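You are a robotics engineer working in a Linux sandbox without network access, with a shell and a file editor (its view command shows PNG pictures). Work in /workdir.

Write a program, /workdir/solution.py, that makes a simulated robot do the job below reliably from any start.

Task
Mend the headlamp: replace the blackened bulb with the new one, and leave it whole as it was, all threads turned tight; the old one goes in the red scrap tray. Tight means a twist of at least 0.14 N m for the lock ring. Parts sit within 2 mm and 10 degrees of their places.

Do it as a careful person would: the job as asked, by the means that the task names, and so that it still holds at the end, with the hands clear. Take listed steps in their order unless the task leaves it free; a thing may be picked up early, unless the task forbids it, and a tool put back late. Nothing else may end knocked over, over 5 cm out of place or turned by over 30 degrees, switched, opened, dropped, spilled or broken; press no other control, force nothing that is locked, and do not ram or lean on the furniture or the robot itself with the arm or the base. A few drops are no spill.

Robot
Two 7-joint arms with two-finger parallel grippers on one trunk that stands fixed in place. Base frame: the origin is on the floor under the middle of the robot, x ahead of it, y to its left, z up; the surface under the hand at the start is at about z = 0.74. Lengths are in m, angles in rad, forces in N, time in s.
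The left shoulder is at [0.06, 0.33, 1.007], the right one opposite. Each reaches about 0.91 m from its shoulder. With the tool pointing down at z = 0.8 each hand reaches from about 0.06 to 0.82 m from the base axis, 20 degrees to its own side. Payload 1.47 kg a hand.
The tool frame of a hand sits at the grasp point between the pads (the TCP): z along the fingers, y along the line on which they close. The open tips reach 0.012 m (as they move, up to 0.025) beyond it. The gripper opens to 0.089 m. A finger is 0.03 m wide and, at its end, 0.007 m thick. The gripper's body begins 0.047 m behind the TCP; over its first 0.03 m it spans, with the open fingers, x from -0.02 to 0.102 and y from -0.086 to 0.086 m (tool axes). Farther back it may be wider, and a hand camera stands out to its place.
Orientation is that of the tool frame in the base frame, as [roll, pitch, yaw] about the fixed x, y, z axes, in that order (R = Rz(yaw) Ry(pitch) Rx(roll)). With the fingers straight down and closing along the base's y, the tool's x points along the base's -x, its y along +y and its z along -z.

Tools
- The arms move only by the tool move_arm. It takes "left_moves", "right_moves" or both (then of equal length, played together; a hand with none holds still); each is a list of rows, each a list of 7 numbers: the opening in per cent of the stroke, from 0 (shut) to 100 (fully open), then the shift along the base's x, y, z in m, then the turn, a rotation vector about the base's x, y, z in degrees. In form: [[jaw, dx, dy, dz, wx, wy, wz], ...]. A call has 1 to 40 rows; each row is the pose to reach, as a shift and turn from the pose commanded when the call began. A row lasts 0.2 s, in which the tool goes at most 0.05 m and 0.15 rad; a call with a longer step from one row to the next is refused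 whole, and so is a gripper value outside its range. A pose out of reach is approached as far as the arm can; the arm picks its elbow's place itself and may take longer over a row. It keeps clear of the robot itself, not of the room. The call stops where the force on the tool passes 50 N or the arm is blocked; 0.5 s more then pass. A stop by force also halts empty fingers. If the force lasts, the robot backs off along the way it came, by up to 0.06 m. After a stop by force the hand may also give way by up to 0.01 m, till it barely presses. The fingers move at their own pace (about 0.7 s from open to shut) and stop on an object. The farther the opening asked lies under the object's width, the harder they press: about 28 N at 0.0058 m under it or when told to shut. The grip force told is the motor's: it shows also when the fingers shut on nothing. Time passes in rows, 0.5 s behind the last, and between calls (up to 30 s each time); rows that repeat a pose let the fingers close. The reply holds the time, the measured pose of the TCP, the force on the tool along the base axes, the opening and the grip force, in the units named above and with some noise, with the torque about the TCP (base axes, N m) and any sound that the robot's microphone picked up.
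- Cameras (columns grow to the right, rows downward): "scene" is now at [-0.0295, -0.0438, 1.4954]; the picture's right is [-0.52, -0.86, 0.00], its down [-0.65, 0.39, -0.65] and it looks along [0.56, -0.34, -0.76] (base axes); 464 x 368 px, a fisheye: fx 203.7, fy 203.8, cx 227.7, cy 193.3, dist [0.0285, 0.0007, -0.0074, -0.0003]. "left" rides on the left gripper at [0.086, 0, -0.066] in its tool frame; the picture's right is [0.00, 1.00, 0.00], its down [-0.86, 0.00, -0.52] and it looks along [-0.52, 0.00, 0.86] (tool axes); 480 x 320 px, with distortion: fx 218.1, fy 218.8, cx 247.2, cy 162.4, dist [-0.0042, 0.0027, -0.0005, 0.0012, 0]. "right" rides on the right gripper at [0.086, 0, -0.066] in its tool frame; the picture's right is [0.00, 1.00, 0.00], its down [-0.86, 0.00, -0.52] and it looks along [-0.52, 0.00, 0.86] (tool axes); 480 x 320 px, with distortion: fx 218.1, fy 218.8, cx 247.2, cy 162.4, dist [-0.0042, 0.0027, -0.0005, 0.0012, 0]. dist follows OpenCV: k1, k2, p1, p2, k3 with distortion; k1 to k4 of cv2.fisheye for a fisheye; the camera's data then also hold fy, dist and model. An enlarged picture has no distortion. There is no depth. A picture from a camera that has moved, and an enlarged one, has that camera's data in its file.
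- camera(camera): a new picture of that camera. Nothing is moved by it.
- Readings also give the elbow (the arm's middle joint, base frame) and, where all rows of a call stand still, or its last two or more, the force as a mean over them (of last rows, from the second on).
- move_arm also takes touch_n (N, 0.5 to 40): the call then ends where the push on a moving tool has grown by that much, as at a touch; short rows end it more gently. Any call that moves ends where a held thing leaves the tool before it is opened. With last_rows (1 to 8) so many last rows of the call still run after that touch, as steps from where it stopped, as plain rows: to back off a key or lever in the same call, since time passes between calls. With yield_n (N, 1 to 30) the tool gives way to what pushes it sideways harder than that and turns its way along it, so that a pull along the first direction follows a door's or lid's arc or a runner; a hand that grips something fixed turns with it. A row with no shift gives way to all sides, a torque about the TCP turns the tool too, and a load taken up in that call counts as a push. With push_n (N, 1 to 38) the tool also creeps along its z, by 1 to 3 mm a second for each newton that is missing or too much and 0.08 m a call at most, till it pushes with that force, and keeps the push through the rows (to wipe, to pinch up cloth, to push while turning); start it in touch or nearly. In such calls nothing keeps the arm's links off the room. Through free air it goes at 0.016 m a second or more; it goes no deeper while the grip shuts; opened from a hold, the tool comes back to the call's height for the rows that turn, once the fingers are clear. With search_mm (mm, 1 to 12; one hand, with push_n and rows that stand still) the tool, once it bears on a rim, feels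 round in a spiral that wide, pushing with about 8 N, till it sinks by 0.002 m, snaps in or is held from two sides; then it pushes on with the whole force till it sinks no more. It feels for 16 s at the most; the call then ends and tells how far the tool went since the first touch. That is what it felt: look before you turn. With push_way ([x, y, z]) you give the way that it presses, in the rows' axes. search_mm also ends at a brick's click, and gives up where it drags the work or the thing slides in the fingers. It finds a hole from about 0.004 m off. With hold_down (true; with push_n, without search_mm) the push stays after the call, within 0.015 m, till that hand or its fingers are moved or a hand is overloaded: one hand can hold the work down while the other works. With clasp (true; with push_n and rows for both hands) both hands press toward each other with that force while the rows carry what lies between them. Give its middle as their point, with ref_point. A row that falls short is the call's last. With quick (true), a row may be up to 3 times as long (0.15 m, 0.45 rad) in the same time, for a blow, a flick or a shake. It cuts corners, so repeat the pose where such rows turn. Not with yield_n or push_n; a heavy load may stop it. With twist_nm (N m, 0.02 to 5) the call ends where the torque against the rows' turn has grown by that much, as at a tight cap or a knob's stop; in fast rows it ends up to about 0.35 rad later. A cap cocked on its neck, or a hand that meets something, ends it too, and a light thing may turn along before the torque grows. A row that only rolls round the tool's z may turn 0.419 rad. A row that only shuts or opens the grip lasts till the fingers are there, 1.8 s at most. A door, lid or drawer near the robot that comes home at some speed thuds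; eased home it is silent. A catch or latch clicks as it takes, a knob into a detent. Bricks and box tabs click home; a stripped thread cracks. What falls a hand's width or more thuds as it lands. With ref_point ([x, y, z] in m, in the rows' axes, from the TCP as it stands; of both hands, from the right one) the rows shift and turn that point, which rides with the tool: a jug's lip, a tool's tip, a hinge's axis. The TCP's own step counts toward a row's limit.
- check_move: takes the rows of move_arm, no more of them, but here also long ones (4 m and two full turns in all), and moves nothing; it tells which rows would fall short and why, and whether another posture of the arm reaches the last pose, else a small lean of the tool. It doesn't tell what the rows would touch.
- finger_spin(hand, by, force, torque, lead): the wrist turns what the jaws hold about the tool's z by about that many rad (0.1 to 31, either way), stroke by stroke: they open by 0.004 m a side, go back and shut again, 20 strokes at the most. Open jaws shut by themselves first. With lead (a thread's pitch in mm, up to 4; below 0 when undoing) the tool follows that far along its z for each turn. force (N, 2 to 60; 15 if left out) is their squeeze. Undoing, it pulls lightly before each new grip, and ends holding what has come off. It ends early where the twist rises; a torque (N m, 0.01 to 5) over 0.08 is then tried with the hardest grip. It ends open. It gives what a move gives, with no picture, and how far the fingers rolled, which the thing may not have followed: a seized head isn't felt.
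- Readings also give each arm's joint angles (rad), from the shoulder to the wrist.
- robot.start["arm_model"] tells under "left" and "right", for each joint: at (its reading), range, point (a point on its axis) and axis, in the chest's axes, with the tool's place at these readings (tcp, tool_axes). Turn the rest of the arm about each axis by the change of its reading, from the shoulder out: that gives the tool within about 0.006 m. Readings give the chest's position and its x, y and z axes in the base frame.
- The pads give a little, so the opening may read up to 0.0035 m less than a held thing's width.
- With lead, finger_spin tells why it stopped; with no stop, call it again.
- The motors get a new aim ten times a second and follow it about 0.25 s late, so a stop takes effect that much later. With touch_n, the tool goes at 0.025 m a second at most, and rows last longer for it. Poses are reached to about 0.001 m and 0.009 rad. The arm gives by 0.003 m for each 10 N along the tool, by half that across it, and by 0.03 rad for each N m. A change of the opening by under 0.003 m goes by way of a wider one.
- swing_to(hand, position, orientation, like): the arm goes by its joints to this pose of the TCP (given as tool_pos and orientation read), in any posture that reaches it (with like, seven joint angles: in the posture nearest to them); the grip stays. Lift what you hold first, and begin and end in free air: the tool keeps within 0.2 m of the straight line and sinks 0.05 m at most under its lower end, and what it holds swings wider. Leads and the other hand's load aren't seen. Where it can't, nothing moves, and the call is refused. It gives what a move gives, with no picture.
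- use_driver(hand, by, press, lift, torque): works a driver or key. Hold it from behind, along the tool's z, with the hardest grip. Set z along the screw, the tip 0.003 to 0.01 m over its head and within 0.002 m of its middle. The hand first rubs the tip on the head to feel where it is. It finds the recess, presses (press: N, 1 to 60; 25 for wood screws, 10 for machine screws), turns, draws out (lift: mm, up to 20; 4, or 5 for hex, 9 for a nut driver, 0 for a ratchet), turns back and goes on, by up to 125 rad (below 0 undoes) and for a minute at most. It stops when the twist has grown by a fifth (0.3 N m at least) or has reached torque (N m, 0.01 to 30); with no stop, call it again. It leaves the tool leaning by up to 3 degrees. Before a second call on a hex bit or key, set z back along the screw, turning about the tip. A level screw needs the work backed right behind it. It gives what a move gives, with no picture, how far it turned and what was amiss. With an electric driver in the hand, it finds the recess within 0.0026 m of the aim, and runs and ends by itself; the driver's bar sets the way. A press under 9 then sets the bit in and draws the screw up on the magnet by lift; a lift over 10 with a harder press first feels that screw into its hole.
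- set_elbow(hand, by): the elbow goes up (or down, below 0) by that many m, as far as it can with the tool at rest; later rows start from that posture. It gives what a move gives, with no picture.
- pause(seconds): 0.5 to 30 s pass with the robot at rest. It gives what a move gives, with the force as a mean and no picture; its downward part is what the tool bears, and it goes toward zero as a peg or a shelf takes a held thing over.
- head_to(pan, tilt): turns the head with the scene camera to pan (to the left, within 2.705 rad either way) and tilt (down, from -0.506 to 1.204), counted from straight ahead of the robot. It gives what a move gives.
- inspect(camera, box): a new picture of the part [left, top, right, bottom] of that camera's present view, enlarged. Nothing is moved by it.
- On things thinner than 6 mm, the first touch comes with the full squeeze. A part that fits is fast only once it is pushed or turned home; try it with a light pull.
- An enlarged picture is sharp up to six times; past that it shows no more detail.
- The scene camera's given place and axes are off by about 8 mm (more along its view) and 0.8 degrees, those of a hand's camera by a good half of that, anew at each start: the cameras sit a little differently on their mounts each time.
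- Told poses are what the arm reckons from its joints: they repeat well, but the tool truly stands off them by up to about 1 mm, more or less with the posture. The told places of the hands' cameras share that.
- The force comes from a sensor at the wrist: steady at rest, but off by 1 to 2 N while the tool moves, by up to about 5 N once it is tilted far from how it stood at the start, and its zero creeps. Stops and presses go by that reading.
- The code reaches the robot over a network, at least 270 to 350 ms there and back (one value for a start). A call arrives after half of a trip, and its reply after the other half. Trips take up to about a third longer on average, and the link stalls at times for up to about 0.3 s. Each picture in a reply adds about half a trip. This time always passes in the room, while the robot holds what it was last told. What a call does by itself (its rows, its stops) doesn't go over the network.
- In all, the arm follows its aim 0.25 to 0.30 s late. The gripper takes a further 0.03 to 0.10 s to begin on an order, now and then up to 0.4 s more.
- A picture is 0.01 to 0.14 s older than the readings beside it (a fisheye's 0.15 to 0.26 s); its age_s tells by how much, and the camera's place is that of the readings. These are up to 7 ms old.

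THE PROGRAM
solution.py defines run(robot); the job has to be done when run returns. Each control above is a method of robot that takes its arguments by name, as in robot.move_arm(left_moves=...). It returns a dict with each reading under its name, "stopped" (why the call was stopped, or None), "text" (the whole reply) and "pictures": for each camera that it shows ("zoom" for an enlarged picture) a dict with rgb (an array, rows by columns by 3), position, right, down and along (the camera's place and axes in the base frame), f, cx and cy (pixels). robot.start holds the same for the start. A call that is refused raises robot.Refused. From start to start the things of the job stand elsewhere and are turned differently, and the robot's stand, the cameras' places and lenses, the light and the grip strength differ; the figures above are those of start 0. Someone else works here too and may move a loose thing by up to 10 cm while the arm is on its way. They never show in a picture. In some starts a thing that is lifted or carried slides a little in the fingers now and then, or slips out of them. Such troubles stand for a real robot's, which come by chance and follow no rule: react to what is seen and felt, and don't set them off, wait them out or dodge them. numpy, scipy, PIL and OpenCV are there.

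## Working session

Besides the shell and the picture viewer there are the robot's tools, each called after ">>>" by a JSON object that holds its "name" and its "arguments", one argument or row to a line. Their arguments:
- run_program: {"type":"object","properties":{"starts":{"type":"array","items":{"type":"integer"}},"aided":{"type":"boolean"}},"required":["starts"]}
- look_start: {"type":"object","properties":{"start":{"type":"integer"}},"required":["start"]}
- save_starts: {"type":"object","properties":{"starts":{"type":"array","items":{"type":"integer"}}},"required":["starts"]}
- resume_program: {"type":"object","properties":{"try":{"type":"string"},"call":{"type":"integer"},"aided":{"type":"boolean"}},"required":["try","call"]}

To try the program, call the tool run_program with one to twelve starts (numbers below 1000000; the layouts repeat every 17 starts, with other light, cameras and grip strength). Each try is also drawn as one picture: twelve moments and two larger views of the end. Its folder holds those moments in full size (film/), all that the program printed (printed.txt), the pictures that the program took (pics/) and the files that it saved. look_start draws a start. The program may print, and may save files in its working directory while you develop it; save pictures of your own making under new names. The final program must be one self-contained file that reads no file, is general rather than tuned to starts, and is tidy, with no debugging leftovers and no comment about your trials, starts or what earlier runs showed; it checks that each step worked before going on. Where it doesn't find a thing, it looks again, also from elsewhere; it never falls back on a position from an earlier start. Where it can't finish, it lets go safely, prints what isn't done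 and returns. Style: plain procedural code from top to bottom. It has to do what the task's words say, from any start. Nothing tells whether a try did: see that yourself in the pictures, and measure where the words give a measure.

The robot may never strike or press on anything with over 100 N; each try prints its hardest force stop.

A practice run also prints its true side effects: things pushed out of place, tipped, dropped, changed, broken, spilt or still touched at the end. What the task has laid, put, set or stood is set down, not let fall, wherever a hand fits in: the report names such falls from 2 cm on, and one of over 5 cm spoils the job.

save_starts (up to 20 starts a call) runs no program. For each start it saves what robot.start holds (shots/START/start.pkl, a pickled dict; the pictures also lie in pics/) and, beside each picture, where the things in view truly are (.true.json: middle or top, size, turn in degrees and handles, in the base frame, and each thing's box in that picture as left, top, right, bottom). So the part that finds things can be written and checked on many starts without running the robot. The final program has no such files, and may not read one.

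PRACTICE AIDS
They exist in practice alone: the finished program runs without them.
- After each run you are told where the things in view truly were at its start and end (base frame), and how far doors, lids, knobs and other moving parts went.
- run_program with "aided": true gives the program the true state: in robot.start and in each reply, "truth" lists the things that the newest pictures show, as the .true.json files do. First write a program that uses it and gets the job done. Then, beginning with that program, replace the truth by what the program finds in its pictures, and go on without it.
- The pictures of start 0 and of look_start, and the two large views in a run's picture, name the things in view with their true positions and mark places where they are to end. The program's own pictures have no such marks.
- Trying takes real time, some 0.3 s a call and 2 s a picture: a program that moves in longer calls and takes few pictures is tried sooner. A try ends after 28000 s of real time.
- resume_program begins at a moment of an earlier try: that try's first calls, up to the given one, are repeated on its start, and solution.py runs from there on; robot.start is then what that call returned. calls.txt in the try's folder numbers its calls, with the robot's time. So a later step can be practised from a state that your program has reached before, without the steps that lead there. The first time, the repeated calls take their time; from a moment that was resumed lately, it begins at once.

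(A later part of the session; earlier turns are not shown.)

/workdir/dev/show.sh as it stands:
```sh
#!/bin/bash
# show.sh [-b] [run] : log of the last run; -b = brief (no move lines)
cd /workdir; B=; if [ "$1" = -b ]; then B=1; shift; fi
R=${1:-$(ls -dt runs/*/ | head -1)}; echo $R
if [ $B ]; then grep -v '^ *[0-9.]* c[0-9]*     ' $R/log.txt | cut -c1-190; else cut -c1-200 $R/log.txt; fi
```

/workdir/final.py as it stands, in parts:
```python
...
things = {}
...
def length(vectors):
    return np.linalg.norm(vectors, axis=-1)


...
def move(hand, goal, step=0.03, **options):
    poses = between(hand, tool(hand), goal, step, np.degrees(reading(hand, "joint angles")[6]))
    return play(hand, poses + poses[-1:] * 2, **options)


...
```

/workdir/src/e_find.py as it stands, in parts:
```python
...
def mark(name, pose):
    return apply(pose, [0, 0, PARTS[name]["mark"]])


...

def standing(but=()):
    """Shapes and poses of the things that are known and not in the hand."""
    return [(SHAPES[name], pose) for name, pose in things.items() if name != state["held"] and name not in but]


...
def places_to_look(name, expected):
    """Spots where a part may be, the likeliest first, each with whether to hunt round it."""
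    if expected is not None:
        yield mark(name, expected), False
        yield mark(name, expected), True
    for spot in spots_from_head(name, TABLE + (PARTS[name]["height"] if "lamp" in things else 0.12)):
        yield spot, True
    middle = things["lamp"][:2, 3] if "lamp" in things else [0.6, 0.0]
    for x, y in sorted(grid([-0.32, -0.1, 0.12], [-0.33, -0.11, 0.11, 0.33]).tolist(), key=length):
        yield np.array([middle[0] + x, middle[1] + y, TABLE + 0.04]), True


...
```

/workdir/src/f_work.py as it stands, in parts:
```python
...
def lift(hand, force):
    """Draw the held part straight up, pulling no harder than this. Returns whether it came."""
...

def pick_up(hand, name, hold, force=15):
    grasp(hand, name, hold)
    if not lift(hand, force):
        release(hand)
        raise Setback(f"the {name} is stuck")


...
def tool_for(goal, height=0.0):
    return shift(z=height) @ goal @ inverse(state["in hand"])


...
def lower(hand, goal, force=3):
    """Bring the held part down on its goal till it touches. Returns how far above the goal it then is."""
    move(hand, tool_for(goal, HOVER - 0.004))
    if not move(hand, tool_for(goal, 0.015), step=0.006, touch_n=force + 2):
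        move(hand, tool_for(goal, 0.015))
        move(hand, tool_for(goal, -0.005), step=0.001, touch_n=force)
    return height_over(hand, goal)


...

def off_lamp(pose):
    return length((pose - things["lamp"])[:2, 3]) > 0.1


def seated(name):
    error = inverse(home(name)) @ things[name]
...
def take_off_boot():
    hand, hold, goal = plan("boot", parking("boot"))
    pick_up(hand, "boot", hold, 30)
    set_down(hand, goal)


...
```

```bash
cd /workdir && cp final.py /tmp/final_028.py; grep -n -B42 -A30 'slipped' runs/028_start0/log.txt | head -110 | cut -c1-215; cat runs/028_start0/printed.txt; ls runs/028_start0
```

```text
188- 412.9 c163     r 2  [542.5   0.6 822.4] tilt 23.7@167 yaw -27.6 q3 -4 q7 -85 roll 62 st 449 w 52.9 F [ 0.4 -0.6  0.1] Mz 0.050   
189- 412.9 c164 LOCATE bulb 1 1 [565.   -4.9 771. ] tilt 52.2@-31 yaw -83.7 sup 0.62 moved [ 0.3 -0.   0. ] [ 0.   0.  -0.1] 0.3s
190- 415.5 c165     r 3  [543.5   0.4 822.2] tilt 23.7@167 yaw -27.6 q3 -4 q7 -85 roll 62 st 450 w 52.9 F [ 0.2 -0.2 -0.2] Mz 0.030   
191- 418.5 c166     r 7 {'touch_n': 8} [558.3  -4.1 785.4] tilt 23.6@168 yaw -28.2 q3 -5 q7 -84 roll 61 st 457 w 52.9 F [ 0.3 -0.2  0.2] Mz 0.020   
192- 420.0 c167     r 3  [559.1  -3.  785.8] tilt 23.7@167 yaw -27.6 q3 -5 q7 -84 roll 61 st 459 w 52.9 F [ 0.1 -0.2  0.2] Mz 0.030   
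193- 421.5 c168     r 2  [559.2  -3.2 785.9] tilt 23.7@167 yaw -27.6 q3 -5 q7 -84 roll 61 st 459 w 34.8 F [ 0.2 -0.3  0.4] Mz 0.030   
194- 421.5 c168 > lift right 15
195- 424.4 c169     r 9 {'touch_n': 15} [559.   -3.4 797.7] tilt 23.7@167 yaw -27.6 q3 -4 q7 -85 roll 61 st 459 w 34.8 F [ 0.2 -0.3  0. ] Mz 0.030   
196- 426.5 c170     r 6  [559.1  -3.5 844.1] tilt 23.7@167 yaw -27.6 q3 -2 q7 -89 roll 61 st 461 w 34.8 F [ 0.1 -0.1 -0.1] Mz 0.030   
197- 430.7 c171     r 16  [399.8 -30.3 834.1] tilt 3.7@-97 yaw -99.8 q3 3 q7 -42 roll 141 st 372 w 34.8 F [ 0.1 -0.4 -0.2] Mz 0.010   
198- 430.7 c171 > measure_in_hand right
199- 430.7 c172 LOCATE bulb 4 1 [402.9 -28.3 818.4] tilt 79.2@-96 yaw -160.1 sup 0.60 moved [3.4 0.6 0.3] [1.1 3.4 2.9] 1.1s
200- 430.7 c172   in hand [ -1.5   2.8 -15.8] tilt 75.6@3 yaw -60.3
201- 430.7 c172 > lower right
202- 433.8 c173     r 3  [395.3 -31.8 830.7] tilt 5.2@-144 yaw -102.6 q3 2 q7 -34 roll 144 st 356 w 34.8 F [ 0.1 -0.3 -0.2] Mz 0.010   
203- 436.9 c174     r 9 {'touch_n': 5} [395.7 -31.1 791.1] tilt 5.0@-148 yaw -102.6 q3 2 q7 -33 roll 144 st 353 w 34.8 F [ 0.2 -0.5 -0.3] Mz 0.010   
204- 438.4 c175     r 3  [395.7 -30.6 791.1] tilt 4.8@-149 yaw -102.6 q3 2 q7 -33 roll 144 st 355 w 34.8 F [ 0.3 -0.3 -0.5] Mz 0.010   
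205- 443.8 c176     r 22 {'touch_n': 3} [394.8 -31.2 771.6] tilt 5.1@-145 yaw -102.6 q3 2 q7 -33 roll 144 st 351 w 34.8 F [ 0.3 -0.3 -0.5] Mz 0.020   
206- 443.8 c176   over -4.6
207- 443.8 c176 > release right
208- 445.3 c177     r 2  [394.8 -31.2 771.6] tilt 5.1@-145 yaw -102.6 q3 2 q7 -33 roll 144 st 351 w 51.1 F [ 0.3 -0.3 -0.3] Mz 0.020   
209- 447.6 c178     r 7  [392.  -33.  811.3] tilt 5.2@-144 yaw -102.7 q3 3 q7 -34 roll 145 st 350 w 51.1 F [ 0.3 -0.5  0. ] Mz 0.010   
210- 447.6 c178 > find new bulb
211- 447.6 c178 > examine new bulb False
212- 451.9 c179     r 16  [370.1 -48.6 872.2] tilt 0.2@-71 yaw -10.2 q3 7 q7 -128 roll 52 st 360 w 51.1 F [ 0.3 -0.3 -0.2] Mz 0.000   
213- 456.6 c181     r 16  [398.8 -25.2 871.5] tilt 0.1@37 yaw -104.9 q3 7 q7 -32 roll 147 st 396 w 51.1 F [ 0.3 -0.5  0. ] Mz 0.000   
214- 461.4 c183     r 16  [419.8 -55.3 872.4] tilt 0.2@-48 yaw 159.9 q3 3 q7 57 roll 237 st 393 w 51.1 F [ 0.  -0.2 -0.2] Mz 0.000   
215- 461.4 c184 LOCATE body 206 3 [398.  -29.7 754.6] tilt 79.5@-101 yaw -4.2 sup 0.43  9.7s
216- 461.4 c184 LOCATE bulb 60 3 [398.  -29.7 754.5] tilt 79.4@-101 yaw -157.8 sup 0.48  7.7s
217- 461.4 c184 > plan new bulb
218- 461.4 c184   plan right tool [392.  -58.1 769.2] tilt 54.4@-102 yaw -98.7 slant 25 w 18 goal [659.8 -49.8 852.6] tilt 0.0@0 yaw -130.1 5.4s
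219- 461.4 c184 > grasp right new bulb
220- 490.4 c185     r 25  [385.3 -89.6 792.6] tilt 54.6@-103 yaw -98.9 q3 -13 q7 -161 roll 135 st 227 w 51.1 F [ 0.1 -0.8 -0.2] Mz 0.030   
221- 492.1 c186     r 2  [385.4 -89.6 792.7] tilt 54.6@-103 yaw -99.0 q3 -13 q7 -161 roll 135 st 227 w 34.0 F [ 0.  -0.9 -0.1] Mz 0.020   
222- 492.1 c187 LOCATE bulb 1 1 [398.1 -29.5 754.5] tilt 79.4@-101 yaw -157.8 sup 0.48 moved [ 0.2  0.1 -0. ] [-0.   0.1  0.1] 0.6s
223- 494.4 c188     r 3  [385.5 -90.8 792.6] tilt 54.4@-102 yaw -98.8 q3 -13 q7 -160 roll 135 st 228 w 34.0 F [ 0.  -0.8  0.1] Mz 0.010   
224- 497.4 c189     r 8 {'touch_n': 8} [392.5 -57.2 768.8] tilt 54.4@-102 yaw -98.3 q3 -10 q7 -164 roll 138 st 253 w 34.0 F [ 0.1 -0.7  0. ] Mz 0.010   
225- 498.9 c190     r 3  [392.1 -58.1 769. ] tilt 54.4@-103 yaw -99.0 q3 -10 q7 -164 roll 138 st 251 w 34.0 F [ 0.  -0.6 -0.1] Mz 0.000   
226- 500.7 c191     r 2  [392.2 -58.2 769.1] tilt 54.4@-103 yaw -98.9 q3 -10 q7 -164 roll 138 st 252 w 18.1 F [ 0.1 -0.7  0.1] Mz 0.020   
227- 500.7 c191 > lift right 15
228- 503.4 c192     r 9 {'touch_n': 15} [392.1 -58.2 781.3] tilt 54.4@-103 yaw -99.0 q3 -10 q7 -162 roll 138 st 247 w 18.1 F [ 0.1 -0.8 -0.4] Mz 0.030   
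229- 506.0 c193     r 6  [391.7 -58.5 827. ] tilt 54.6@-103 yaw -98.9 q3 -10 q7 -153 roll 138 st 234 w 0.0 F [ 0.2 -0.5 -0.1] Mz 0.020 stopped in row 6 (right hand): the held thing left the tool; the commanded pose 
230: 506.0 c193 !! lift the new bulb has slipped out of the fingers
231- 506.0 c193 > recover right
232- 507.6 c194     r 2  [391.7 -58.5 827. ] tilt 54.6@-103 yaw -98.9 q3 -10 q7 -153 roll 138 st 234 w 15.9 F [ 0.  -0.6 -0.1] Mz 0.000   
233- 509.5 c195     r 5  [386.6 -82.4 844. ] tilt 54.6@-103 yaw -98.9 q3 -11 q7 -149 roll 136 st 218 w 15.9 F [-0.1 -0.7 -0.1] Mz -0.020   
234- 509.5 c195 > find new bulb
235- 509.5 c195 > examine new bulb False
236- 515.2 c196     r 23  [368.1 -48.7 929.1] tilt 0.1@-100 yaw -10.3 q3 12 q7 -129 roll 53 st 380 w 15.9 F [ 0.2 -0.2  0.1] Mz 0.010   
237- 519.9 c198     r 16  [397.3 -24.8 927.7] tilt 0.2@14 yaw -104.8 q3 16 q7 -33 roll 147 st 415 w 15.9 F [ 0.2 -0.5 -0.1] Mz -0.010   
238- 524.7 c200     r 16  [418.8 -56.4 928.5] tilt 0.2@8 yaw 160.2 q3 14 q7 57 roll 237 st 412 w 15.9 F [ 0.3 -0.4  0.1] Mz 0.000   
239- 524.7 c201 LOCATE body 1 3 [401.7 -54.4 785.5] tilt 0.5@-88 yaw 0.0 sup 0.08  0.6s
240- 524.7 c201 LOCATE bulb 60 3 [402.1 -58.7 785.1] tilt 1.1@42 yaw 25.0 sup 0.09  11.6s
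241- 524.7 c201 LOCATE body 293 3 [394.3 -71.8 804.4] tilt 47.3@95 yaw 0.5 sup 0.10  13.3s
242- 524.7 c201 LOCATE bulb 60 3 [394.3 -71.7 804.6] tilt 47.5@95 yaw 82.9 sup 0.08  7.3s
243- 524.7 c201 > examine new bulb True
244- 559.7 c204     r 15  [401.4 -67.9 882.8] tilt 0.1@159 yaw -111.2 q3 14 q7 -31 roll 149 st 375 w 15.9 F [ 0.2 -0.1  0.2] Mz 0.000   
245- 565.0 c207     r 16  [ 372.7 -103.1  871.9] tilt 0.3@-21 yaw -16.5 q3 9 q7 -129 roll 52 st 331 w 15.9 F [ 0.4 -0.3 -0.2] Mz 0.000   
246- 565.0 c209 LOCATE body 206 3 [398.  -86.1 755.1] tilt 79.0@-100 yaw -0.5 sup 0.38  12.1s
247- 565.0 c209 LOCATE bulb 60 3 [398.  -86.1 754.9] tilt 79.0@-100 yaw 70.3 sup 0.48  9.6s
248- 565.0 c209 > plan new bulb
249- 565.0 c209   plan left tool [ 393.1 -113.2  773.6] tilt 34.0@-100 yaw 80.2 slant 45 w 18 goal [659.8 -49.8 852.6] tilt 0.0@0 yaw 179.9 4.1s
250- 565.0 c209 > grasp left new bulb
251- 596.2 c210     r 17  [ 399.7 -499.9 1030.4] tilt 0.2@48 yaw -71.6 q3 -21 q7 -128 roll 45 st 407 w 15.9 F [ 0.2 -0.4  0.1] Mz 0.010   
252- 602.3 c211     l 25  [ 388.5 -134.4  806.5] tilt 33.7@-100 yaw 80.3 q3 31 q7 -22 roll 135 st 605 w 88.8 F [ 0.   0.3 -0.2] Mz 0.000   
253- 603.6 c212     l 0 {'hand': 'left', 'by': 0.2} [ 388.6 -134.3  806.6] tilt 34.2@-100 yaw 80.3 q3 25 q7 -23 roll 135 st 607 w 88.8 F [0.  0.4 0. ] Mz -0.010   
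254- 605.4 c213     l 2  [ 388.6 -134.3  806.5] tilt 34.2@-100 yaw 80.3 q3 25 q7 -23 roll 135 st 607 w 34.0 F [-0.3  0.1 -0.4] Mz -0.030   
255- 605.4 c214 LOCATE bulb 1 1 [398.3 -85.1 754.9] tilt 78.7@-100 yaw 70.3 sup 0.57 moved [ 0.3  0.9 -0. ] [-0.3  0.1  0. ] 0.4s
256- 608.0 c215     l 3  [ 389.6 -134.5  807.3] tilt 33.7@-100 yaw 80.3 q3 26 q7 -23 roll 135 st 605 w 34.0 F [-0.2  0.6 -0.1] Mz -0.030   
257- 610.9 c216     l 8 {'touch_n': 8} [ 393.9 -112.   773.8] tilt 33.6@-100 yaw 80.1 q3 25 q7 -22 roll 133 st 587 w 34.0 F [-0.2  0.5  0. ] Mz -0.030   
258- 612.5 c217     l 3  [ 392.8 -112.2  773.7] tilt 33.7@-101 yaw 79.8 q3 25 q7 -22 roll 133 st 585 w 34.0 F [-0.3  0.1 -0.2] Mz -0.030   
259- 614.2 c218     l 2  [ 392.8 -112.2  773.7] tilt 33.7@-101 yaw 79.8 q3 25 q7 -22 roll 133 st 585 w 18.1 F [0.  0.3 0.1] Mz -0.010   
260- 614.2 c218 > lift left 15
Setback: the new bulb has slipped out of the fingers
Setback: the ring is no longer where it was
The lamp is mended; the lock ring was turned to 0.24 N m.
calls.txt
end.pkl
film
film.png
fit_025_boot.jpg
fit_025_boot.pkl
fit_045_body.pkl
fit_045_bulb.jpg
fit_045_bulb.pkl
fit_050_boot.jpg
fit_050_boot.pkl
fit_060_boot.jpg
fit_060_boot.pkl
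fit_072_boot.jpg
fit_072_boot.pkl
fit_077_ring.jpg
fit_077_ring.pkl
fit_098_ring.jpg
fit_098_ring.pkl
fit_116_ring.jpg
fit_116_ring.pkl
fit_125_body.pkl
fit_125_bulb.jpg
fit_125_bulb.pkl
fit_133_bulb.jpg
fit_133_bulb.pkl
fit_143_bulb.jpg
fit_143_bulb.pkl
fit_156_body.pkl
fit_156_bulb.jpg
fit_156_bulb.pkl
fit_164_bulb.jpg
fit_164_bulb.pkl
fit_172_bulb.jpg
fit_172_bulb.pkl
fit_184_body.pkl
fit_184_bulb.jpg
fit_184_bulb.pkl
fit_187_bulb.jpg
fit_187_bulb.pkl
fit_201_body.pkl
fit_201_bulb.jpg
fit_201_bulb.pkl
fit_209_body.pkl
fit_209_bulb.jpg
fit_209_bulb.pkl
fit_214_bulb.jpg
fit_214_bulb.pkl
fit_225_bulb.jpg
fit_225_bulb.pkl
fit_226_socket.jpg
fit_226_socket.pkl
fit_231_bulb.jpg
fit_231_bulb.pkl
fit_243_body.pkl
fit_243_bulb.jpg
fit_243_bulb.pkl
fit_246_bulb.jpg
fit_246_bulb.pkl
fit_254_bulb.jpg
fit_254_bulb.pkl
fit_255_socket.jpg
fit_255_socket.pkl
fit_260_bulb.jpg
fit_260_bulb.pkl
fit_274_body.pkl
fit_274_bulb.jpg
fit_274_bulb.pkl
fit_277_ring.jpg
fit_277_ring.pkl
fit_286_ring.jpg
fit_286_ring.pkl
fit_294_ring.jpg
fit_294_ring.pkl
fit_298_ring.jpg
fit_298_ring.pkl
fit_309_ring.jpg
fit_309_ring.pkl
fit_367_ring.jpg
fit_367_ring.pkl
fit_370_boot.jpg
fit_370_boot.pkl
fit_380_boot.jpg
fit_380_boot.pkl
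fit_406_boot.jpg
fit_406_boot.pkl
log.txt
pics
printed.txt
snap_006.pkl
snap_025.pkl
snap_045.pkl
snap_060.pkl
snap_066.pkl
snap_072.pkl
snap_098.pkl
snap_104.pkl
snap_116.pkl
snap_125.pkl
snap_128.pkl
snap_143.pkl
snap_149.pkl
snap_158.pkl
snap_172.pkl
snap_178.pkl
snap_184.pkl
snap_193.pkl
snap_195.pkl
snap_209.pkl
snap_226.pkl
snap_233.pkl
snap_243.pkl
snap_255.pkl
snap_268.pkl
snap_274.pkl
snap_277.pkl
snap_278.pkl
snap_294.pkl
snap_312.pkl
snap_316.pkl
snap_358.pkl
snap_367.pkl
snap_380.pkl
snap_400.pkl
solution.py
```

View /workdir/runs/028_start8/film.png

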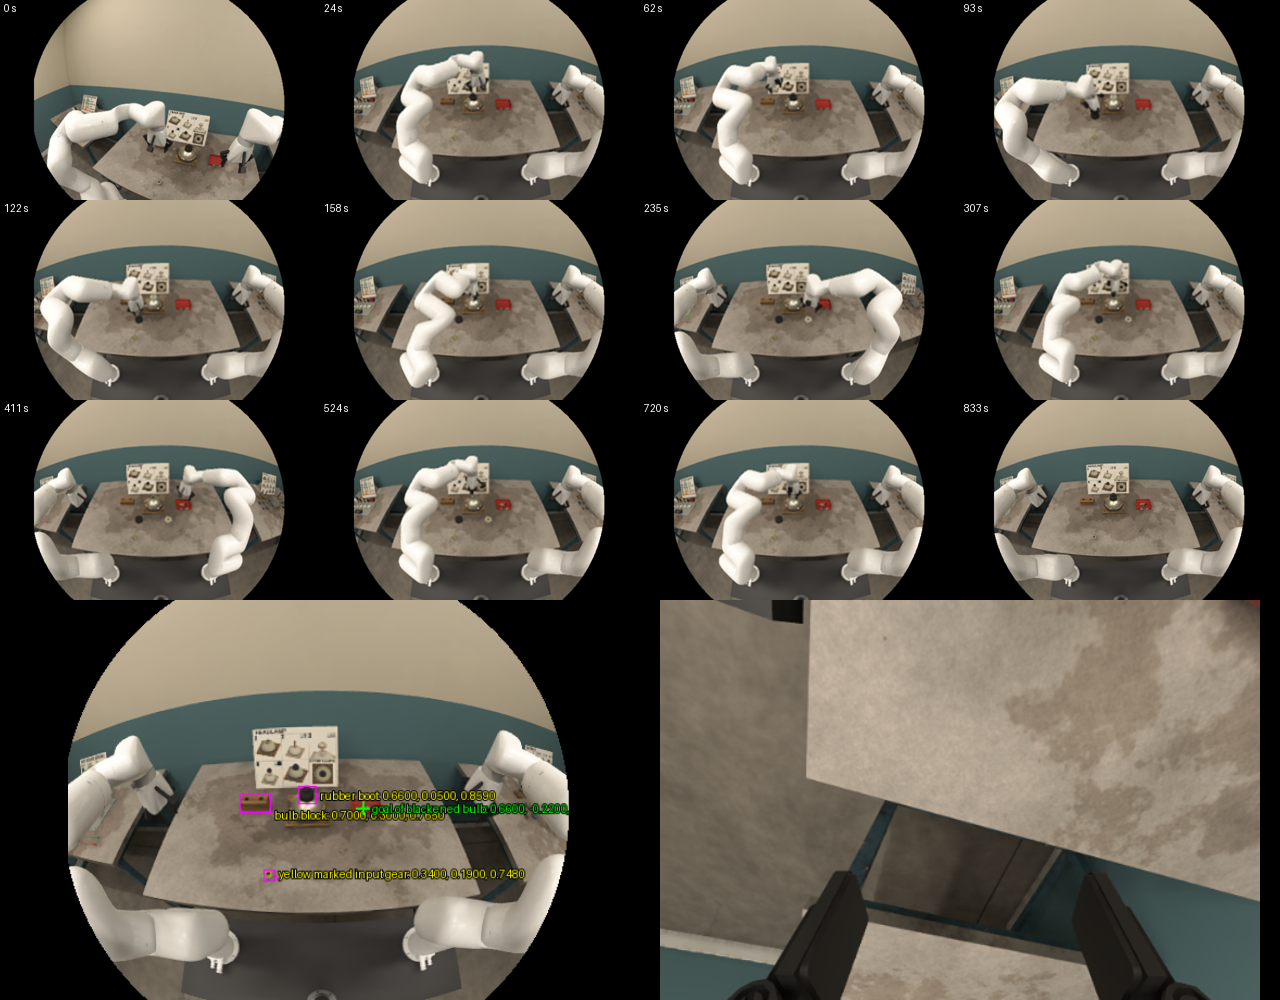

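```bash
cd /workdir && ls runs/028_start8/film; python3 - <<'E'
import cv2,glob,numpy as np
fs=sorted(glob.glob('/workdir/runs/028_start8/film/*'))
ims=[]
for f in fs[-4:]:
    im=cv2.imread(f); print(f,im.shape)
f=[f for f in fs if 'scene' in f or True]
im=cv2.imread([x for x in fs if cv2.imread(x).shape[1]==464][-1]); ims.append(cv2.resize(im[150:230,180:320],None,fx=5,fy=5,interpolation=cv2.INTER_CUBIC))
j=sorted(glob.glob('/workdir/runs/028_start8/fit_*_bulb.jpg')); print(j)
cv2.imwrite('/tmp/m.png',ims[0])
E
dev/show.sh -b runs/028_start8 | grep -n 'old bulb\|tray' | cut -c1-170
```

```text
00_0s.png
01_24s.png
02_62s.png
03_93s.png
04_122s.png
05_158s.png
06_235s.png
07_307s.png
08_411s.png
09_524s.png
10_720s.png
11_833s.png
/workdir/runs/028_start8/film/08_411s.png (400, 640, 3)
/workdir/runs/028_start8/film/09_524s.png (400, 640, 3)
/workdir/runs/028_start8/film/10_720s.png (400, 640, 3)
/workdir/runs/028_start8/film/11_833s.png (400, 640, 3)
49: 235.2 c112 > work_on old bulb
50: 235.2 c112 > find old bulb
51: 235.2 c112 > examine old bulb False
54: 257.1 c120 > work_on old bulb
55: 257.1 c120 > look_at_tray
56: 278.3 c125   tray [ 660.7 -222.   744. ] tilt 0.0@0 yaw 89.9
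57: 278.3 c125 > plan old bulb
59: 278.3 c125 > grasp left old bulb
68: 333.7 c146 > find old bulb
69: 333.7 c146 > examine old bulb False
72: 358.9 c157 > examine old bulb True
75: 389.6 c165 > look_at_tray
76: 410.6 c167   tray [ 661.1 -222.7  744. ] tilt 0.0@0 yaw 90.0
167: 832.6 c331 END tray [ 661.1 -222.7  744. ] tilt 0.0@0 yaw 90.0
173: 832.6 c331 END old bulb [ 656.  -211.8  758.2] tilt 79.4@100 yaw 157.3Traceback (most recent call last):
  File "<stdin>", line 7, in <module>
IndexError: list index out of range
```

View /tmp/m.png

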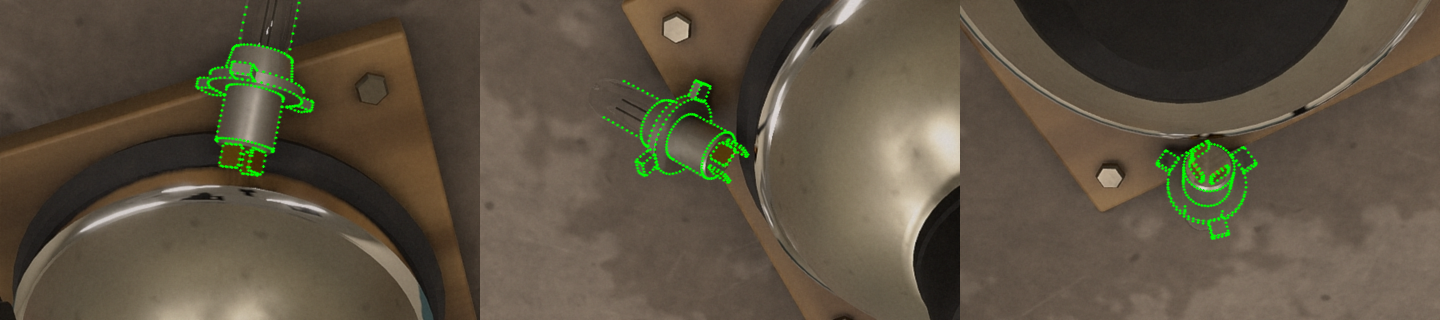

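```bash
cd /workdir && python3 - <<'E'
import cv2,glob,numpy as np
im=cv2.imread('/workdir/runs/028_start8/film/11_833s.png'); a=cv2.resize(im[170:250,260:420],None,fx=6,fy=6,interpolation=cv2.INTER_CUBIC)
b=cv2.imread('/workdir/runs/028_start8/fit_165_bulb.jpg'); M=np.zeros((480+320,1440,3),np.uint8); M[:480,:960]=a; M[480:,:b.shape[1]]=b
cv2.imwrite('/tmp/m.png',M)
E
dev/show.sh -b runs/028_start8 | sed -n 57,76p | cut -c1-170
```

```text
 278.3 c125 > plan old bulb
 278.3 c125   plan left tool [661.1  47.  881.3] tilt 8.1@-77 yaw 101.4 slant 8 w 18 goal [ 660.1 -213.5  768.1] tilt 64.0@100 yaw -180.0 7.2s
 278.3 c125 > grasp left old bulb
 295.9 c129 LOCATE bulb 1 1 [660.1  50.8 852.4] tilt 0.2@-78 yaw -179.7 sup 0.67 moved [-0.3  0.5  0. ] [ 0.1 -0.1 -1.1] 0.5s
 304.1 c133 > lift left 15
 318.2 c139 > measure_in_hand left
 318.2 c140 LOCATE bulb 4 1 [ 659.1 -213.8  825.6] tilt 64.2@100 yaw 179.3 sup 0.63 moved [ 0.1 -0.3  0.6] [-0.2 -0.4 -0.4] 1.9s
 318.2 c140   in hand [ -0.9  -0.  -29. ] tilt 7.9@-0 yaw 80.0
 318.2 c140 > lower left
 330.2 c144   over -0.4
 330.2 c144 > release left
 333.7 c146 > find old bulb
 333.7 c146 > examine old bulb False
 358.9 c157 LOCATE body 255 3 [ 638.7 -197.9  792.7] tilt 120.4@-1 yaw -1.6 sup 0.15  17.0s
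 358.9 c157 LOCATE bulb 60 3 [ 638.4 -197.5  791.8] tilt 119.5@-2 yaw -72.0 sup 0.19  17.3s
 358.9 c157 > examine old bulb True
 389.6 c165 LOCATE body 206 3 [ 656.  -211.8  758.3] tilt 79.3@100 yaw 0.7 sup 0.49  19.0s
 389.6 c165 LOCATE bulb 60 3 [ 656.  -211.8  758.2] tilt 79.4@100 yaw 157.3 sup 0.51  10.7s
 389.6 c165 > look_at_tray
 410.6 c167   tray [ 661.1 -222.7  744. ] tilt 0.0@0 yaw 90.0
```

View /tmp/m.png

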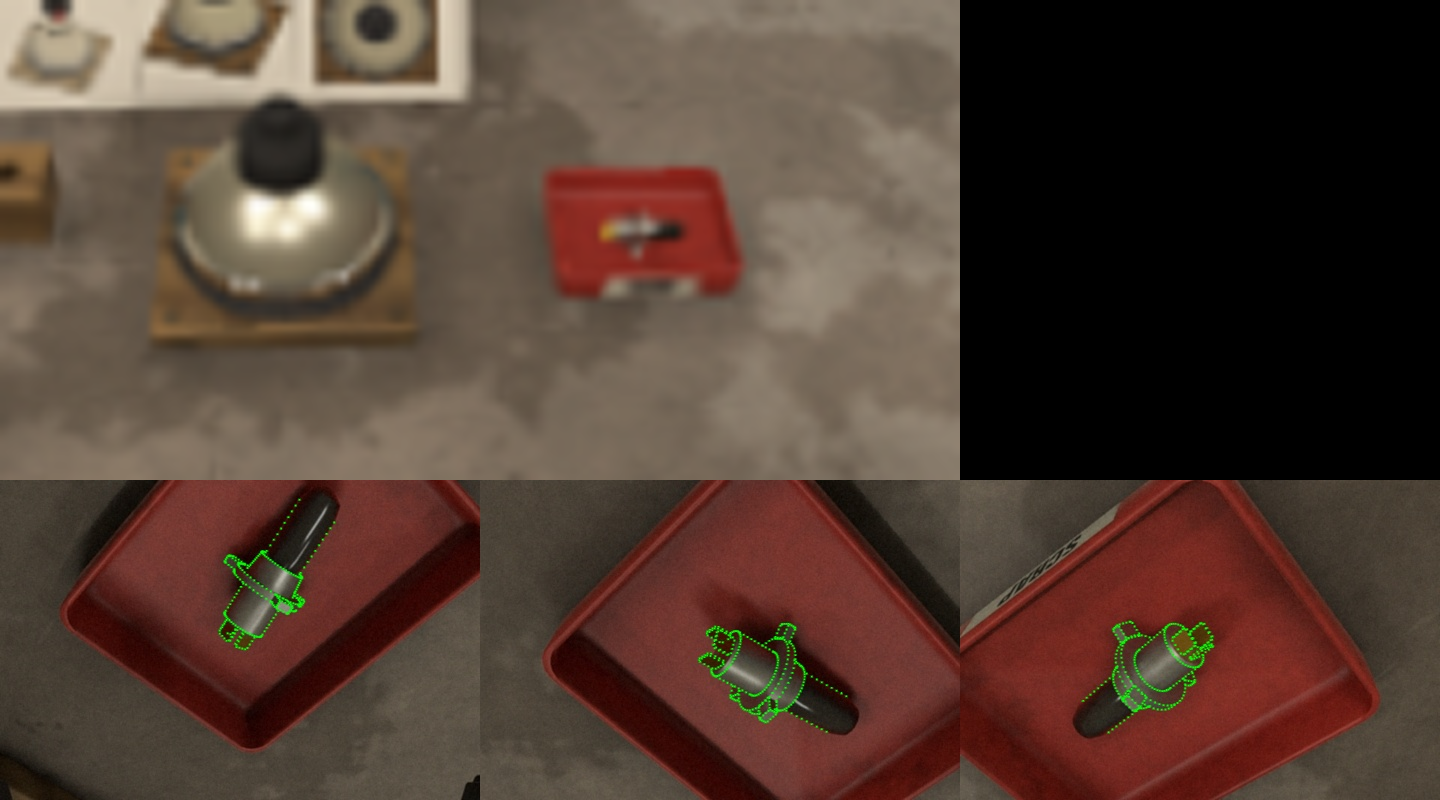

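```bash
cd /workdir && python3 - <<'E'
def sub(f,a,b,n=1):
    s=open(f).read(); assert s.count(a)==n,(f,a,s.count(a)); open(f,'w').write(s.replace(a,b))
f='src/f_work.py'; e='src/e_find.py'
sub(f,'move(hand, tool_for(goal, -0.005), step=0.001, touch_n=force)','move(hand, tool_for(goal, -0.01), step=0.001, touch_n=force)')
sub(f,'def pick_up(hand, name, hold, force=15):','def pick_up(hand, name, hold):')
sub(f,'    if not lift(hand, force):\n        release','    if not lift(hand, 20):\n        release')
sub(f,'"boot", hold, 30)','"boot", hold)',2)
ol='''def off_lamp(pose):
    return length((pose - things["lamp"])[:2, 3]) > 0.1


'''
sub(f,ol,'')
sub(e,'def standing(but=()):',ol+'def standing(but=()):')
sub(e,'''    if expected is not None:
        yield mark(name, expected), False
        yield mark(name, expected), True''','''    if expected is not None and not off_lamp(expected):
        yield mark(name, expected), False
    if expected is not None:
        yield mark(name, expected), True''')
E
dev/build.sh
```

```text
1314 final.py
```

>>> {"name": "run_program", "arguments": {
  "starts": [45,46,49,50,60,35,36,51,37,47,48,39]
}}

```text
start 45: the program ran to its end; ended at 648 s after 273 calls; force stops 0; side effects: none; picture: runs/029_start45/film.png
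truly, at the start (base frame, m): new bulb middle [0.548, 0.168, 0.775], turned -153.0 degrees; rubber boot middle [0.66, 0.15, 0.859], turned -90.0 degrees; scrap top [0.66, -0.12, 0.744], turned -90.0 degrees; yellow marked input gear middle [0.34, 0.29, 0.748], turned -102.0 degrees; red scrap tray middle [0.66, -0.12, 0.755], turned -90.0 degrees
truly, at the end (base frame, m): new bulb middle [0.548, 0.168, 0.775], turned -153.0 degrees; lock ring middle [0.66, 0.15, 0.849], turned -90.0 degrees; rubber boot middle [0.501, 0.03, 0.766], turned -94.0 degrees; scrap top [0.66, -0.12, 0.744], turned -90.0 degrees; yellow marked input gear middle [0.34, 0.29, 0.748], turned -102.0 degrees; bulb block middle [0.7, 0.4, 0.765], turned -90.0 degrees
Stopped, as the boot cannot be found. Not done: old bulb into the tray, new bulb into the socket, lock ring on and tight, boot on.

start 46: the program ran to its end; ended at 639 s after 266 calls; force stops 0; side effects: none; picture: runs/029_start46/film.png
truly, at the start (base frame, m): new bulb middle [0.695, 0.17, 0.775], turned 13.0 degrees; rubber boot middle [0.66, 0.05, 0.859], turned -90.0 degrees; scrap top [0.66, -0.22, 0.744], turned -90.0 degrees; yellow marked input gear middle [0.34, 0.19, 0.748], turned -102.0 degrees; bulb block middle [0.7, 0.3, 0.765], turned -90.0 degrees; red scrap tray middle [0.66, -0.22, 0.755], turned -90.0 degrees
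truly, at the end (base frame, m): new bulb middle [0.695, 0.17, 0.775], turned 13.0 degrees; lock ring middle [0.66, 0.05, 0.849], turned -90.0 degrees; rubber boot middle [0.46, 0.06, 0.766], turned -100.0 degrees; scrap top [0.66, -0.22, 0.744], turned -90.0 degrees; yellow marked input gear middle [0.34, 0.19, 0.748], turned -102.0 degrees; bulb block middle [0.7, 0.3, 0.765], turned -90.0 degrees
Stopped, as the boot cannot be found. Not done: old bulb into the tray, new bulb into the socket, lock ring on and tight, boot on.

start 49: the program ran to its end; ended at 669 s after 280 calls; force stops 0; side effects: none; picture: runs/029_start49/film.png
truly, at the start (base frame, m): new bulb middle [0.619, 0.209, 0.775], turned -39.0 degrees; rubber boot middle [0.66, 0.05, 0.859], turned -90.0 degrees; scrap top [0.66, -0.22, 0.744], turned -90.0 degrees; yellow marked input gear middle [0.34, 0.19, 0.748], turned -102.0 degrees; red scrap tray middle [0.66, -0.22, 0.755], turned -90.0 degrees
truly, at the end (base frame, m): new bulb middle [0.619, 0.209, 0.775], turned -39.0 degrees; lock ring middle [0.66, 0.05, 0.849], turned -90.0 degrees; rubber boot middle [0.501, -0.07, 0.766], turned -110.0 degrees; scrap top [0.66, -0.22, 0.744], turned -90.0 degrees; yellow marked input gear middle [0.34, 0.19, 0.748], turned -102.0 degrees; bulb block middle [0.7, 0.3, 0.765], turned -90.0 degrees
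Stopped, as the boot cannot be found. Not done: old bulb into the tray, new bulb into the socket, lock ring on and tight, boot on.

start 50: the program ran to its end; ended at 645 s after 264 calls; force stops 0; side effects: none; picture: runs/029_start50/film.png
truly, at the start (base frame, m): new bulb middle [0.649, 0.245, 0.775], turned 14.0 degrees; rubber boot middle [0.66, 0.1, 0.859], turned -90.0 degrees; scrap top [0.66, -0.17, 0.744], turned -90.0 degrees; yellow marked input gear middle [0.34, 0.24, 0.748], turned -102.0 degrees; red scrap tray middle [0.66, -0.17, 0.755], turned -90.0 degrees
truly, at the end (base frame, m): new bulb middle [0.649, 0.245, 0.775], turned 14.0 degrees; lock ring middle [0.66, 0.1, 0.849], turned -90.0 degrees; rubber boot middle [0.461, 0.08, 0.766], turned -100.0 degrees; scrap top [0.66, -0.17, 0.744], turned -90.0 degrees; yellow marked input gear middle [0.34, 0.24, 0.748], turned -102.0 degrees; bulb block middle [0.7, 0.35, 0.765], turned -90.0 degrees
Stopped, as the boot cannot be found. Not done: old bulb into the tray, new bulb into the socket, lock ring on and tight, boot on.

start 60: the program ran to its end; ended at 621 s after 257 calls; force stops 0; side effects: none; picture: runs/029_start60/film.png
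truly, at the start (base frame, m): new bulb middle [0.78, 0.283, 0.751], turned 76.0 degrees; rubber boot middle [0.66, 0.05, 0.859], turned -90.0 degrees; scrap top [0.66, -0.22, 0.744], turned -90.0 degrees; yellow marked input gear middle [0.34, 0.19, 0.748], turned -102.0 degrees; red scrap tray middle [0.66, -0.22, 0.755], turned -90.0 degrees
truly, at the end (base frame, m): new bulb middle [0.78, 0.283, 0.751], turned 76.0 degrees; lock ring middle [0.66, 0.05, 0.849], turned -90.0 degrees; rubber boot middle [0.46, 0.05, 0.766], turned -100.0 degrees; scrap top [0.66, -0.22, 0.744], turned -90.0 degrees; bulb block middle [0.674, 0.34, 0.765], turned -86.0 degrees; yellow marked input gear middle [0.34, 0.19, 0.748], turned -102.0 degrees
Stopped, as the boot cannot be found. Not done: old bulb into the tray, new bulb into the socket, lock ring on and tight, boot on.

start 35: the program ran to its end; ended at 704 s after 291 calls; force stops 0; side effects: none; picture: runs/029_start35/film.png
truly, at the start (base frame, m): new bulb middle [0.677, 0.079, 0.775], turned 91.0 degrees; rubber boot middle [0.66, -0.05, 0.859], turned -90.0 degrees; scrap top [0.66, -0.32, 0.744], turned -90.0 degrees; yellow marked input gear middle [0.34, 0.09, 0.748], turned -102.0 degrees
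truly, at the end (base frame, m): new bulb middle [0.677, 0.079, 0.775], turned 91.0 degrees; lock ring middle [0.66, -0.05, 0.849], turned -90.0 degrees; rubber boot middle [0.5, 0.071, 0.766], turned -70.0 degrees; scrap top [0.66, -0.32, 0.744], turned -90.0 degrees; red scrap tray middle [0.66, -0.32, 0.755], turned -90.0 degrees
Stopped, as the boot cannot be found. Not done: old bulb into the tray, new bulb into the socket, lock ring on and tight, boot on.

start 36: the program ran to its end; ended at 686 s after 275 calls; force stops 0; side effects: none; picture: runs/029_start36/film.png
truly, at the start (base frame, m): new bulb middle [0.669, 0.068, 0.775], turned 134.0 degrees; rubber boot middle [0.66, -0.05, 0.859], turned -90.0 degrees; scrap top [0.66, -0.32, 0.744], turned -90.0 degrees; yellow marked input gear middle [0.34, 0.09, 0.748], turned -102.0 degrees; red scrap tray middle [0.66, -0.32, 0.755], turned -90.0 degrees
truly, at the end (base frame, m): new bulb middle [0.669, 0.068, 0.775], turned 134.0 degrees; lock ring middle [0.66, -0.05, 0.849], turned -90.0 degrees; rubber boot middle [0.46, -0.05, 0.766], turned -80.0 degrees; scrap top [0.66, -0.32, 0.744], turned -90.0 degrees; red scrap tray middle [0.66, -0.32, 0.755], turned -90.0 degrees
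Stopped, as the boot cannot be found. Not done: old bulb into the tray, new bulb into the socket, lock ring on and tight, boot on.

start 51: the program ran to its end; ended at 669 s after 260 calls; force stops 0; side effects: none; picture: runs/029_start51/film.png
truly, at the start (base frame, m): new bulb middle [0.558, -0.003, 0.764], turned 21.0 degrees; rubber boot middle [0.66, -0.05, 0.859], turned -90.0 degrees; scrap top [0.66, -0.32, 0.744], turned -90.0 degrees; yellow marked input gear middle [0.34, 0.09, 0.748], turned -102.0 degrees; red scrap tray middle [0.66, -0.32, 0.755], turned -90.0 degrees; bulb block middle [0.7, 0.2, 0.765], turned -90.0 degrees
truly, at the end (base frame, m): new bulb middle [0.558, -0.003, 0.764], turned 21.0 degrees; lock ring middle [0.66, -0.05, 0.849], turned -90.0 degrees; rubber boot middle [0.5, -0.17, 0.766], turned -109.0 degrees; scrap top [0.66, -0.32, 0.744], turned -90.0 degrees; red scrap tray middle [0.66, -0.32, 0.755], turned -90.0 degrees
Stopped, as the boot cannot be found. Not done: old bulb into the tray, new bulb into the socket, lock ring on and tight, boot on.

start 37: the program ran to its end; ended at 618 s after 258 calls; force stops 0; side effects: none; picture: runs/029_start37/film.png
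truly, at the start (base frame, m): new bulb middle [0.707, 0.18, 0.775], turned 56.0 degrees; rubber boot middle [0.66, 0.05, 0.859], turned -90.0 degrees; scrap top [0.66, -0.22, 0.744], turned -90.0 degrees; yellow marked input gear middle [0.34, 0.19, 0.748], turned -102.0 degrees; red scrap tray middle [0.66, -0.22, 0.755], turned -90.0 degrees; bulb block middle [0.7, 0.3, 0.765], turned -90.0 degrees
truly, at the end (base frame, m): new bulb middle [0.707, 0.18, 0.775], turned 56.0 degrees; lock ring middle [0.66, 0.05, 0.849], turned -90.0 degrees; rubber boot middle [0.47, -0.01, 0.766], turned -100.0 degrees; scrap top [0.66, -0.22, 0.744], turned -90.0 degrees; yellow marked input gear middle [0.34, 0.19, 0.748], turned -102.0 degrees; bulb block middle [0.7, 0.3, 0.765], turned -90.0 degrees
Stopped, as the boot cannot be found. Not done: old bulb into the tray, new bulb into the socket, lock ring on and tight, boot on.

start 47: the program ran to its end; ended at 702 s after 278 calls; force stops 0; side effects: none; picture: runs/029_start47/film.png
truly, at the start (base frame, m): new bulb middle [0.633, 0.107, 0.775], turned 171.0 degrees; rubber boot middle [0.66, 0.0, 0.859], turned -90.0 degrees; scrap top [0.66, -0.27, 0.744], turned -90.0 degrees; yellow marked input gear middle [0.34, 0.14, 0.748], turned -102.0 degrees; red scrap tray middle [0.66, -0.27, 0.755], turned -90.0 degrees; bulb block middle [0.7, 0.25, 0.765], turned -90.0 degrees
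truly, at the end (base frame, m): new bulb middle [0.633, 0.107, 0.775], turned 171.0 degrees; lock ring middle [0.66, 0.0, 0.849], turned -90.0 degrees; rubber boot middle [0.461, -0.012, 0.766], turned -90.0 degrees; scrap top [0.66, -0.27, 0.744], turned -90.0 degrees; red scrap tray middle [0.66, -0.27, 0.755], turned -90.0 degrees
Stopped, as the boot cannot be found. Not done: old bulb into the tray, new bulb into the socket, lock ring on and tight, boot on.

start 48: the program ran to its end; ended at 665 s after 269 calls; force stops 0; side effects: none; picture: runs/029_start48/film.png
truly, at the start (base frame, m): new bulb middle [0.509, 0.168, 0.775], turned 125.0 degrees; rubber boot middle [0.66, -0.05, 0.859], turned -90.0 degrees; scrap top [0.66, -0.32, 0.744], turned -90.0 degrees; yellow marked input gear middle [0.34, 0.09, 0.748], turned -102.0 degrees; red scrap tray middle [0.66, -0.32, 0.755], turned -90.0 degrees
truly, at the end (base frame, m): new bulb middle [0.509, 0.168, 0.775], turned 125.0 degrees; lock ring middle [0.66, -0.05, 0.849], turned -90.0 degrees; rubber boot middle [0.461, -0.03, 0.766], turned -90.0 degrees; scrap top [0.66, -0.32, 0.744], turned -90.0 degrees; red scrap tray middle [0.66, -0.32, 0.755], turned -90.0 degrees
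Stopped, as the boot cannot be found. Not done: old bulb into the tray, new bulb into the socket, lock ring on and tight, boot on.

start 39: the program ran to its end; ended at 639 s after 271 calls; force stops 0; side effects: none; picture: runs/029_start39/film.png
truly, at the start (base frame, m): new bulb middle [0.704, 0.083, 0.775], turned 157.0 degrees; rubber boot middle [0.66, -0.05, 0.859], turned -90.0 degrees; scrap top [0.66, -0.32, 0.744], turned -90.0 degrees; yellow marked input gear middle [0.34, 0.09, 0.748], turned -102.0 degrees; red scrap tray middle [0.66, -0.32, 0.755], turned -90.0 degrees
truly, at the end (base frame, m): new bulb middle [0.704, 0.083, 0.775], turned 157.0 degrees; lock ring middle [0.66, -0.05, 0.849], turned -90.0 degrees; rubber boot middle [0.46, -0.041, 0.766], turned -90.0 degrees; scrap top [0.66, -0.32, 0.744], turned -90.0 degrees; red scrap tray middle [0.66, -0.32, 0.755], turned -90.0 degrees
Stopped, as the boot cannot be found. Not done: old bulb into the tray, new bulb into the socket, lock ring on and tight, boot on.
```

```bash
cd /workdir && dev/show.sh -b runs/029_start46 | sed -n 18,70p | cut -c1-170; python3 - <<'E'
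import cv2,glob,numpy as np
fs=sorted(glob.glob('/workdir/runs/029_start46/fit_*_boot.jpg'))[3:7]; print(fs)
M=np.zeros((320*4,1440,3),np.uint8)
for k,f in enumerate(fs):
    b=cv2.imread(f); M[320*k:320*k+320,:b.shape[1]]=b
cv2.imwrite('/tmp/m.png',M)
E
```

```text
  98.6 c56 > lift left 20
 109.8 c61 > measure_in_hand left
 109.8 c62 LOCATE boot 4 1 [459.9  60.7 798.1] tilt 0.0@-170 yaw -9.8 sup 0.74 moved [ 0.1  0.1 -0.3] [-0.1  0.  -0. ] 0.4s
 109.8 c62   in hand [ -0.2  -0.1 -61.1] tilt 0.2@-163 yaw -129.7
 109.8 c62 > lower left
 121.4 c66   over -0.5
 121.4 c66 > release left
 125.2 c68 > find boot
 125.2 c68 > examine boot True
 145.8 c84 > examine boot True
 164.9 c93 > examine boot True
 185.5 c104 LOCATE boot 1 2 [823.8  56.8 786.7] tilt 2.4@-77 yaw -0.0 sup 0.20  1.6s
 185.5 c104 LOCATE boot 293 2 [832.5  53.2 782.4] tilt 35.0@-156 yaw 0.8 sup 0.37  44.3s
 185.5 c104 > examine boot True
 215.2 c116 LOCATE boot 1 3 [436.  127.9 798.4] tilt 2.3@48 yaw -0.0 sup 0.09  1.7s
 215.2 c116 LOCATE boot 293 3 [440.7 109.4 815.2] tilt 93.0@96 yaw -0.2 sup 0.10  53.8s
 215.2 c116 > examine boot True
 240.9 c121 > finger_offset
 240.9 c121   cal [ 2.5 -1.9 -2.9] 0.44
 256.3 c130 > examine boot True
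 280.0 c142 LOCATE boot 1 3 [461.2  60.4 722.9] tilt 2.1@22 yaw -0.0 sup 0.20  1.1s
 280.0 c142 LOCATE boot 27 3 [464.9  61.8 775.6] tilt 179.4@103 yaw -153.8 sup 0.21  5.0s
 280.0 c142 > examine boot True
 309.4 c154 LOCATE boot 1 3 [ 730.4 -162.   755.7] tilt 4.3@99 yaw -0.0 sup 0.03  1.5s
 309.4 c154 LOCATE boot 293 3 [ 691.7 -151.4  798.6] tilt 110.1@-2 yaw -2.7 sup 0.03  62.5s
 309.4 c154 > examine boot True
 356.0 c170 LOCATE boot 1 3 [750.1  52.6 811.3] tilt 2.9@87 yaw -0.0 sup 0.04  1.4s
 356.0 c170 LOCATE boot 293 3 [777.4  37.1 818.9] tilt 46.8@92 yaw -0.5 sup 0.12  52.4s
 356.0 c170 > examine boot True
 395.6 c182 LOCATE boot 1 3 [462.1  26.3 758.6] tilt 1.3@-176 yaw -0.0 sup 0.08  2.6s
 395.6 c182 LOCATE boot 293 3 [450.1  37.9 788.1] tilt 142.4@21 yaw 1.9 sup 0.14  62.9s
 395.6 c182 > examine boot True
 433.9 c195 > examine boot True
 460.6 c209 LOCATE boot 1 3 [ 631.7 -173.   732.3] tilt 2.1@132 yaw 0.0 sup 0.07  1.5s
 460.6 c209 LOCATE boot 293 3 [ 654.9 -188.   773.7] tilt 108.8@148 yaw -1.8 sup 0.16  66.1s
 460.6 c209 > examine boot True
 496.5 c220 > examine boot True
 521.5 c231 LOCATE boot 1 3 [ 671.6 -212.1  807.9] tilt 2.1@-81 yaw 0.0 sup 0.03  2.6s
 521.5 c231 LOCATE boot 293 3 [ 679.7 -201.1  851.5] tilt 99.4@-106 yaw 2.2 sup 0.12  64.3s
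 521.5 c231 > examine boot True
 553.4 c239 LOCATE boot 1 2 [910.9 257.8 803.8] tilt 6.0@-153 yaw 0.0 sup 0.14  0.7s
 553.4 c239 LOCATE boot 293 2 [901.5 254.1 888.3] tilt 159.2@-172 yaw -11.5 sup 0.22  32.9s
 553.4 c239 > examine boot True
 583.6 c252 LOCATE boot 1 3 [ 442.4 -231.8  837.8] tilt 2.6@-141 yaw 0.0 sup 0.05  2.4s
 583.6 c252 LOCATE boot 293 3 [ 418.5 -216.6  850.2] tilt 83.4@-47 yaw 0.8 sup 0.11  49.4s
 583.6 c252 > examine boot True
 619.7 c265 LOCATE boot 1 3 [206.7 363.2 795. ] tilt 0.9@135 yaw 0.0 sup 0.02  0.8s
 619.7 c265 LOCATE boot 293 3 [186.2 361.1 843.3] tilt 111.1@0 yaw 0.3 sup 0.22  33.4s
 619.7 c265 !! find the boot cannot be found
 619.7 c265 !! work_on the boot cannot be found
 638.6 c266 END tray [ 635.9 -217.1  744. ] tilt 0.0@0 yaw 90.1
 638.6 c266 END boot [460.4  60.7 739.5] tilt 0.1@151 yaw -9.7
 638.6 c266 END lamp [659.8  50.8 853.3] tilt 0.0@0 yaw 0.0
['/workdir/runs/029_start46/fit_104_boot.jpg', '/workdir/runs/029_start46/fit_116_boot.jpg', '/workdir/runs/029_start46/fit_142_boot.jpg', '/workdir/runs/029_start46/fit_154_boot.jpg']
```

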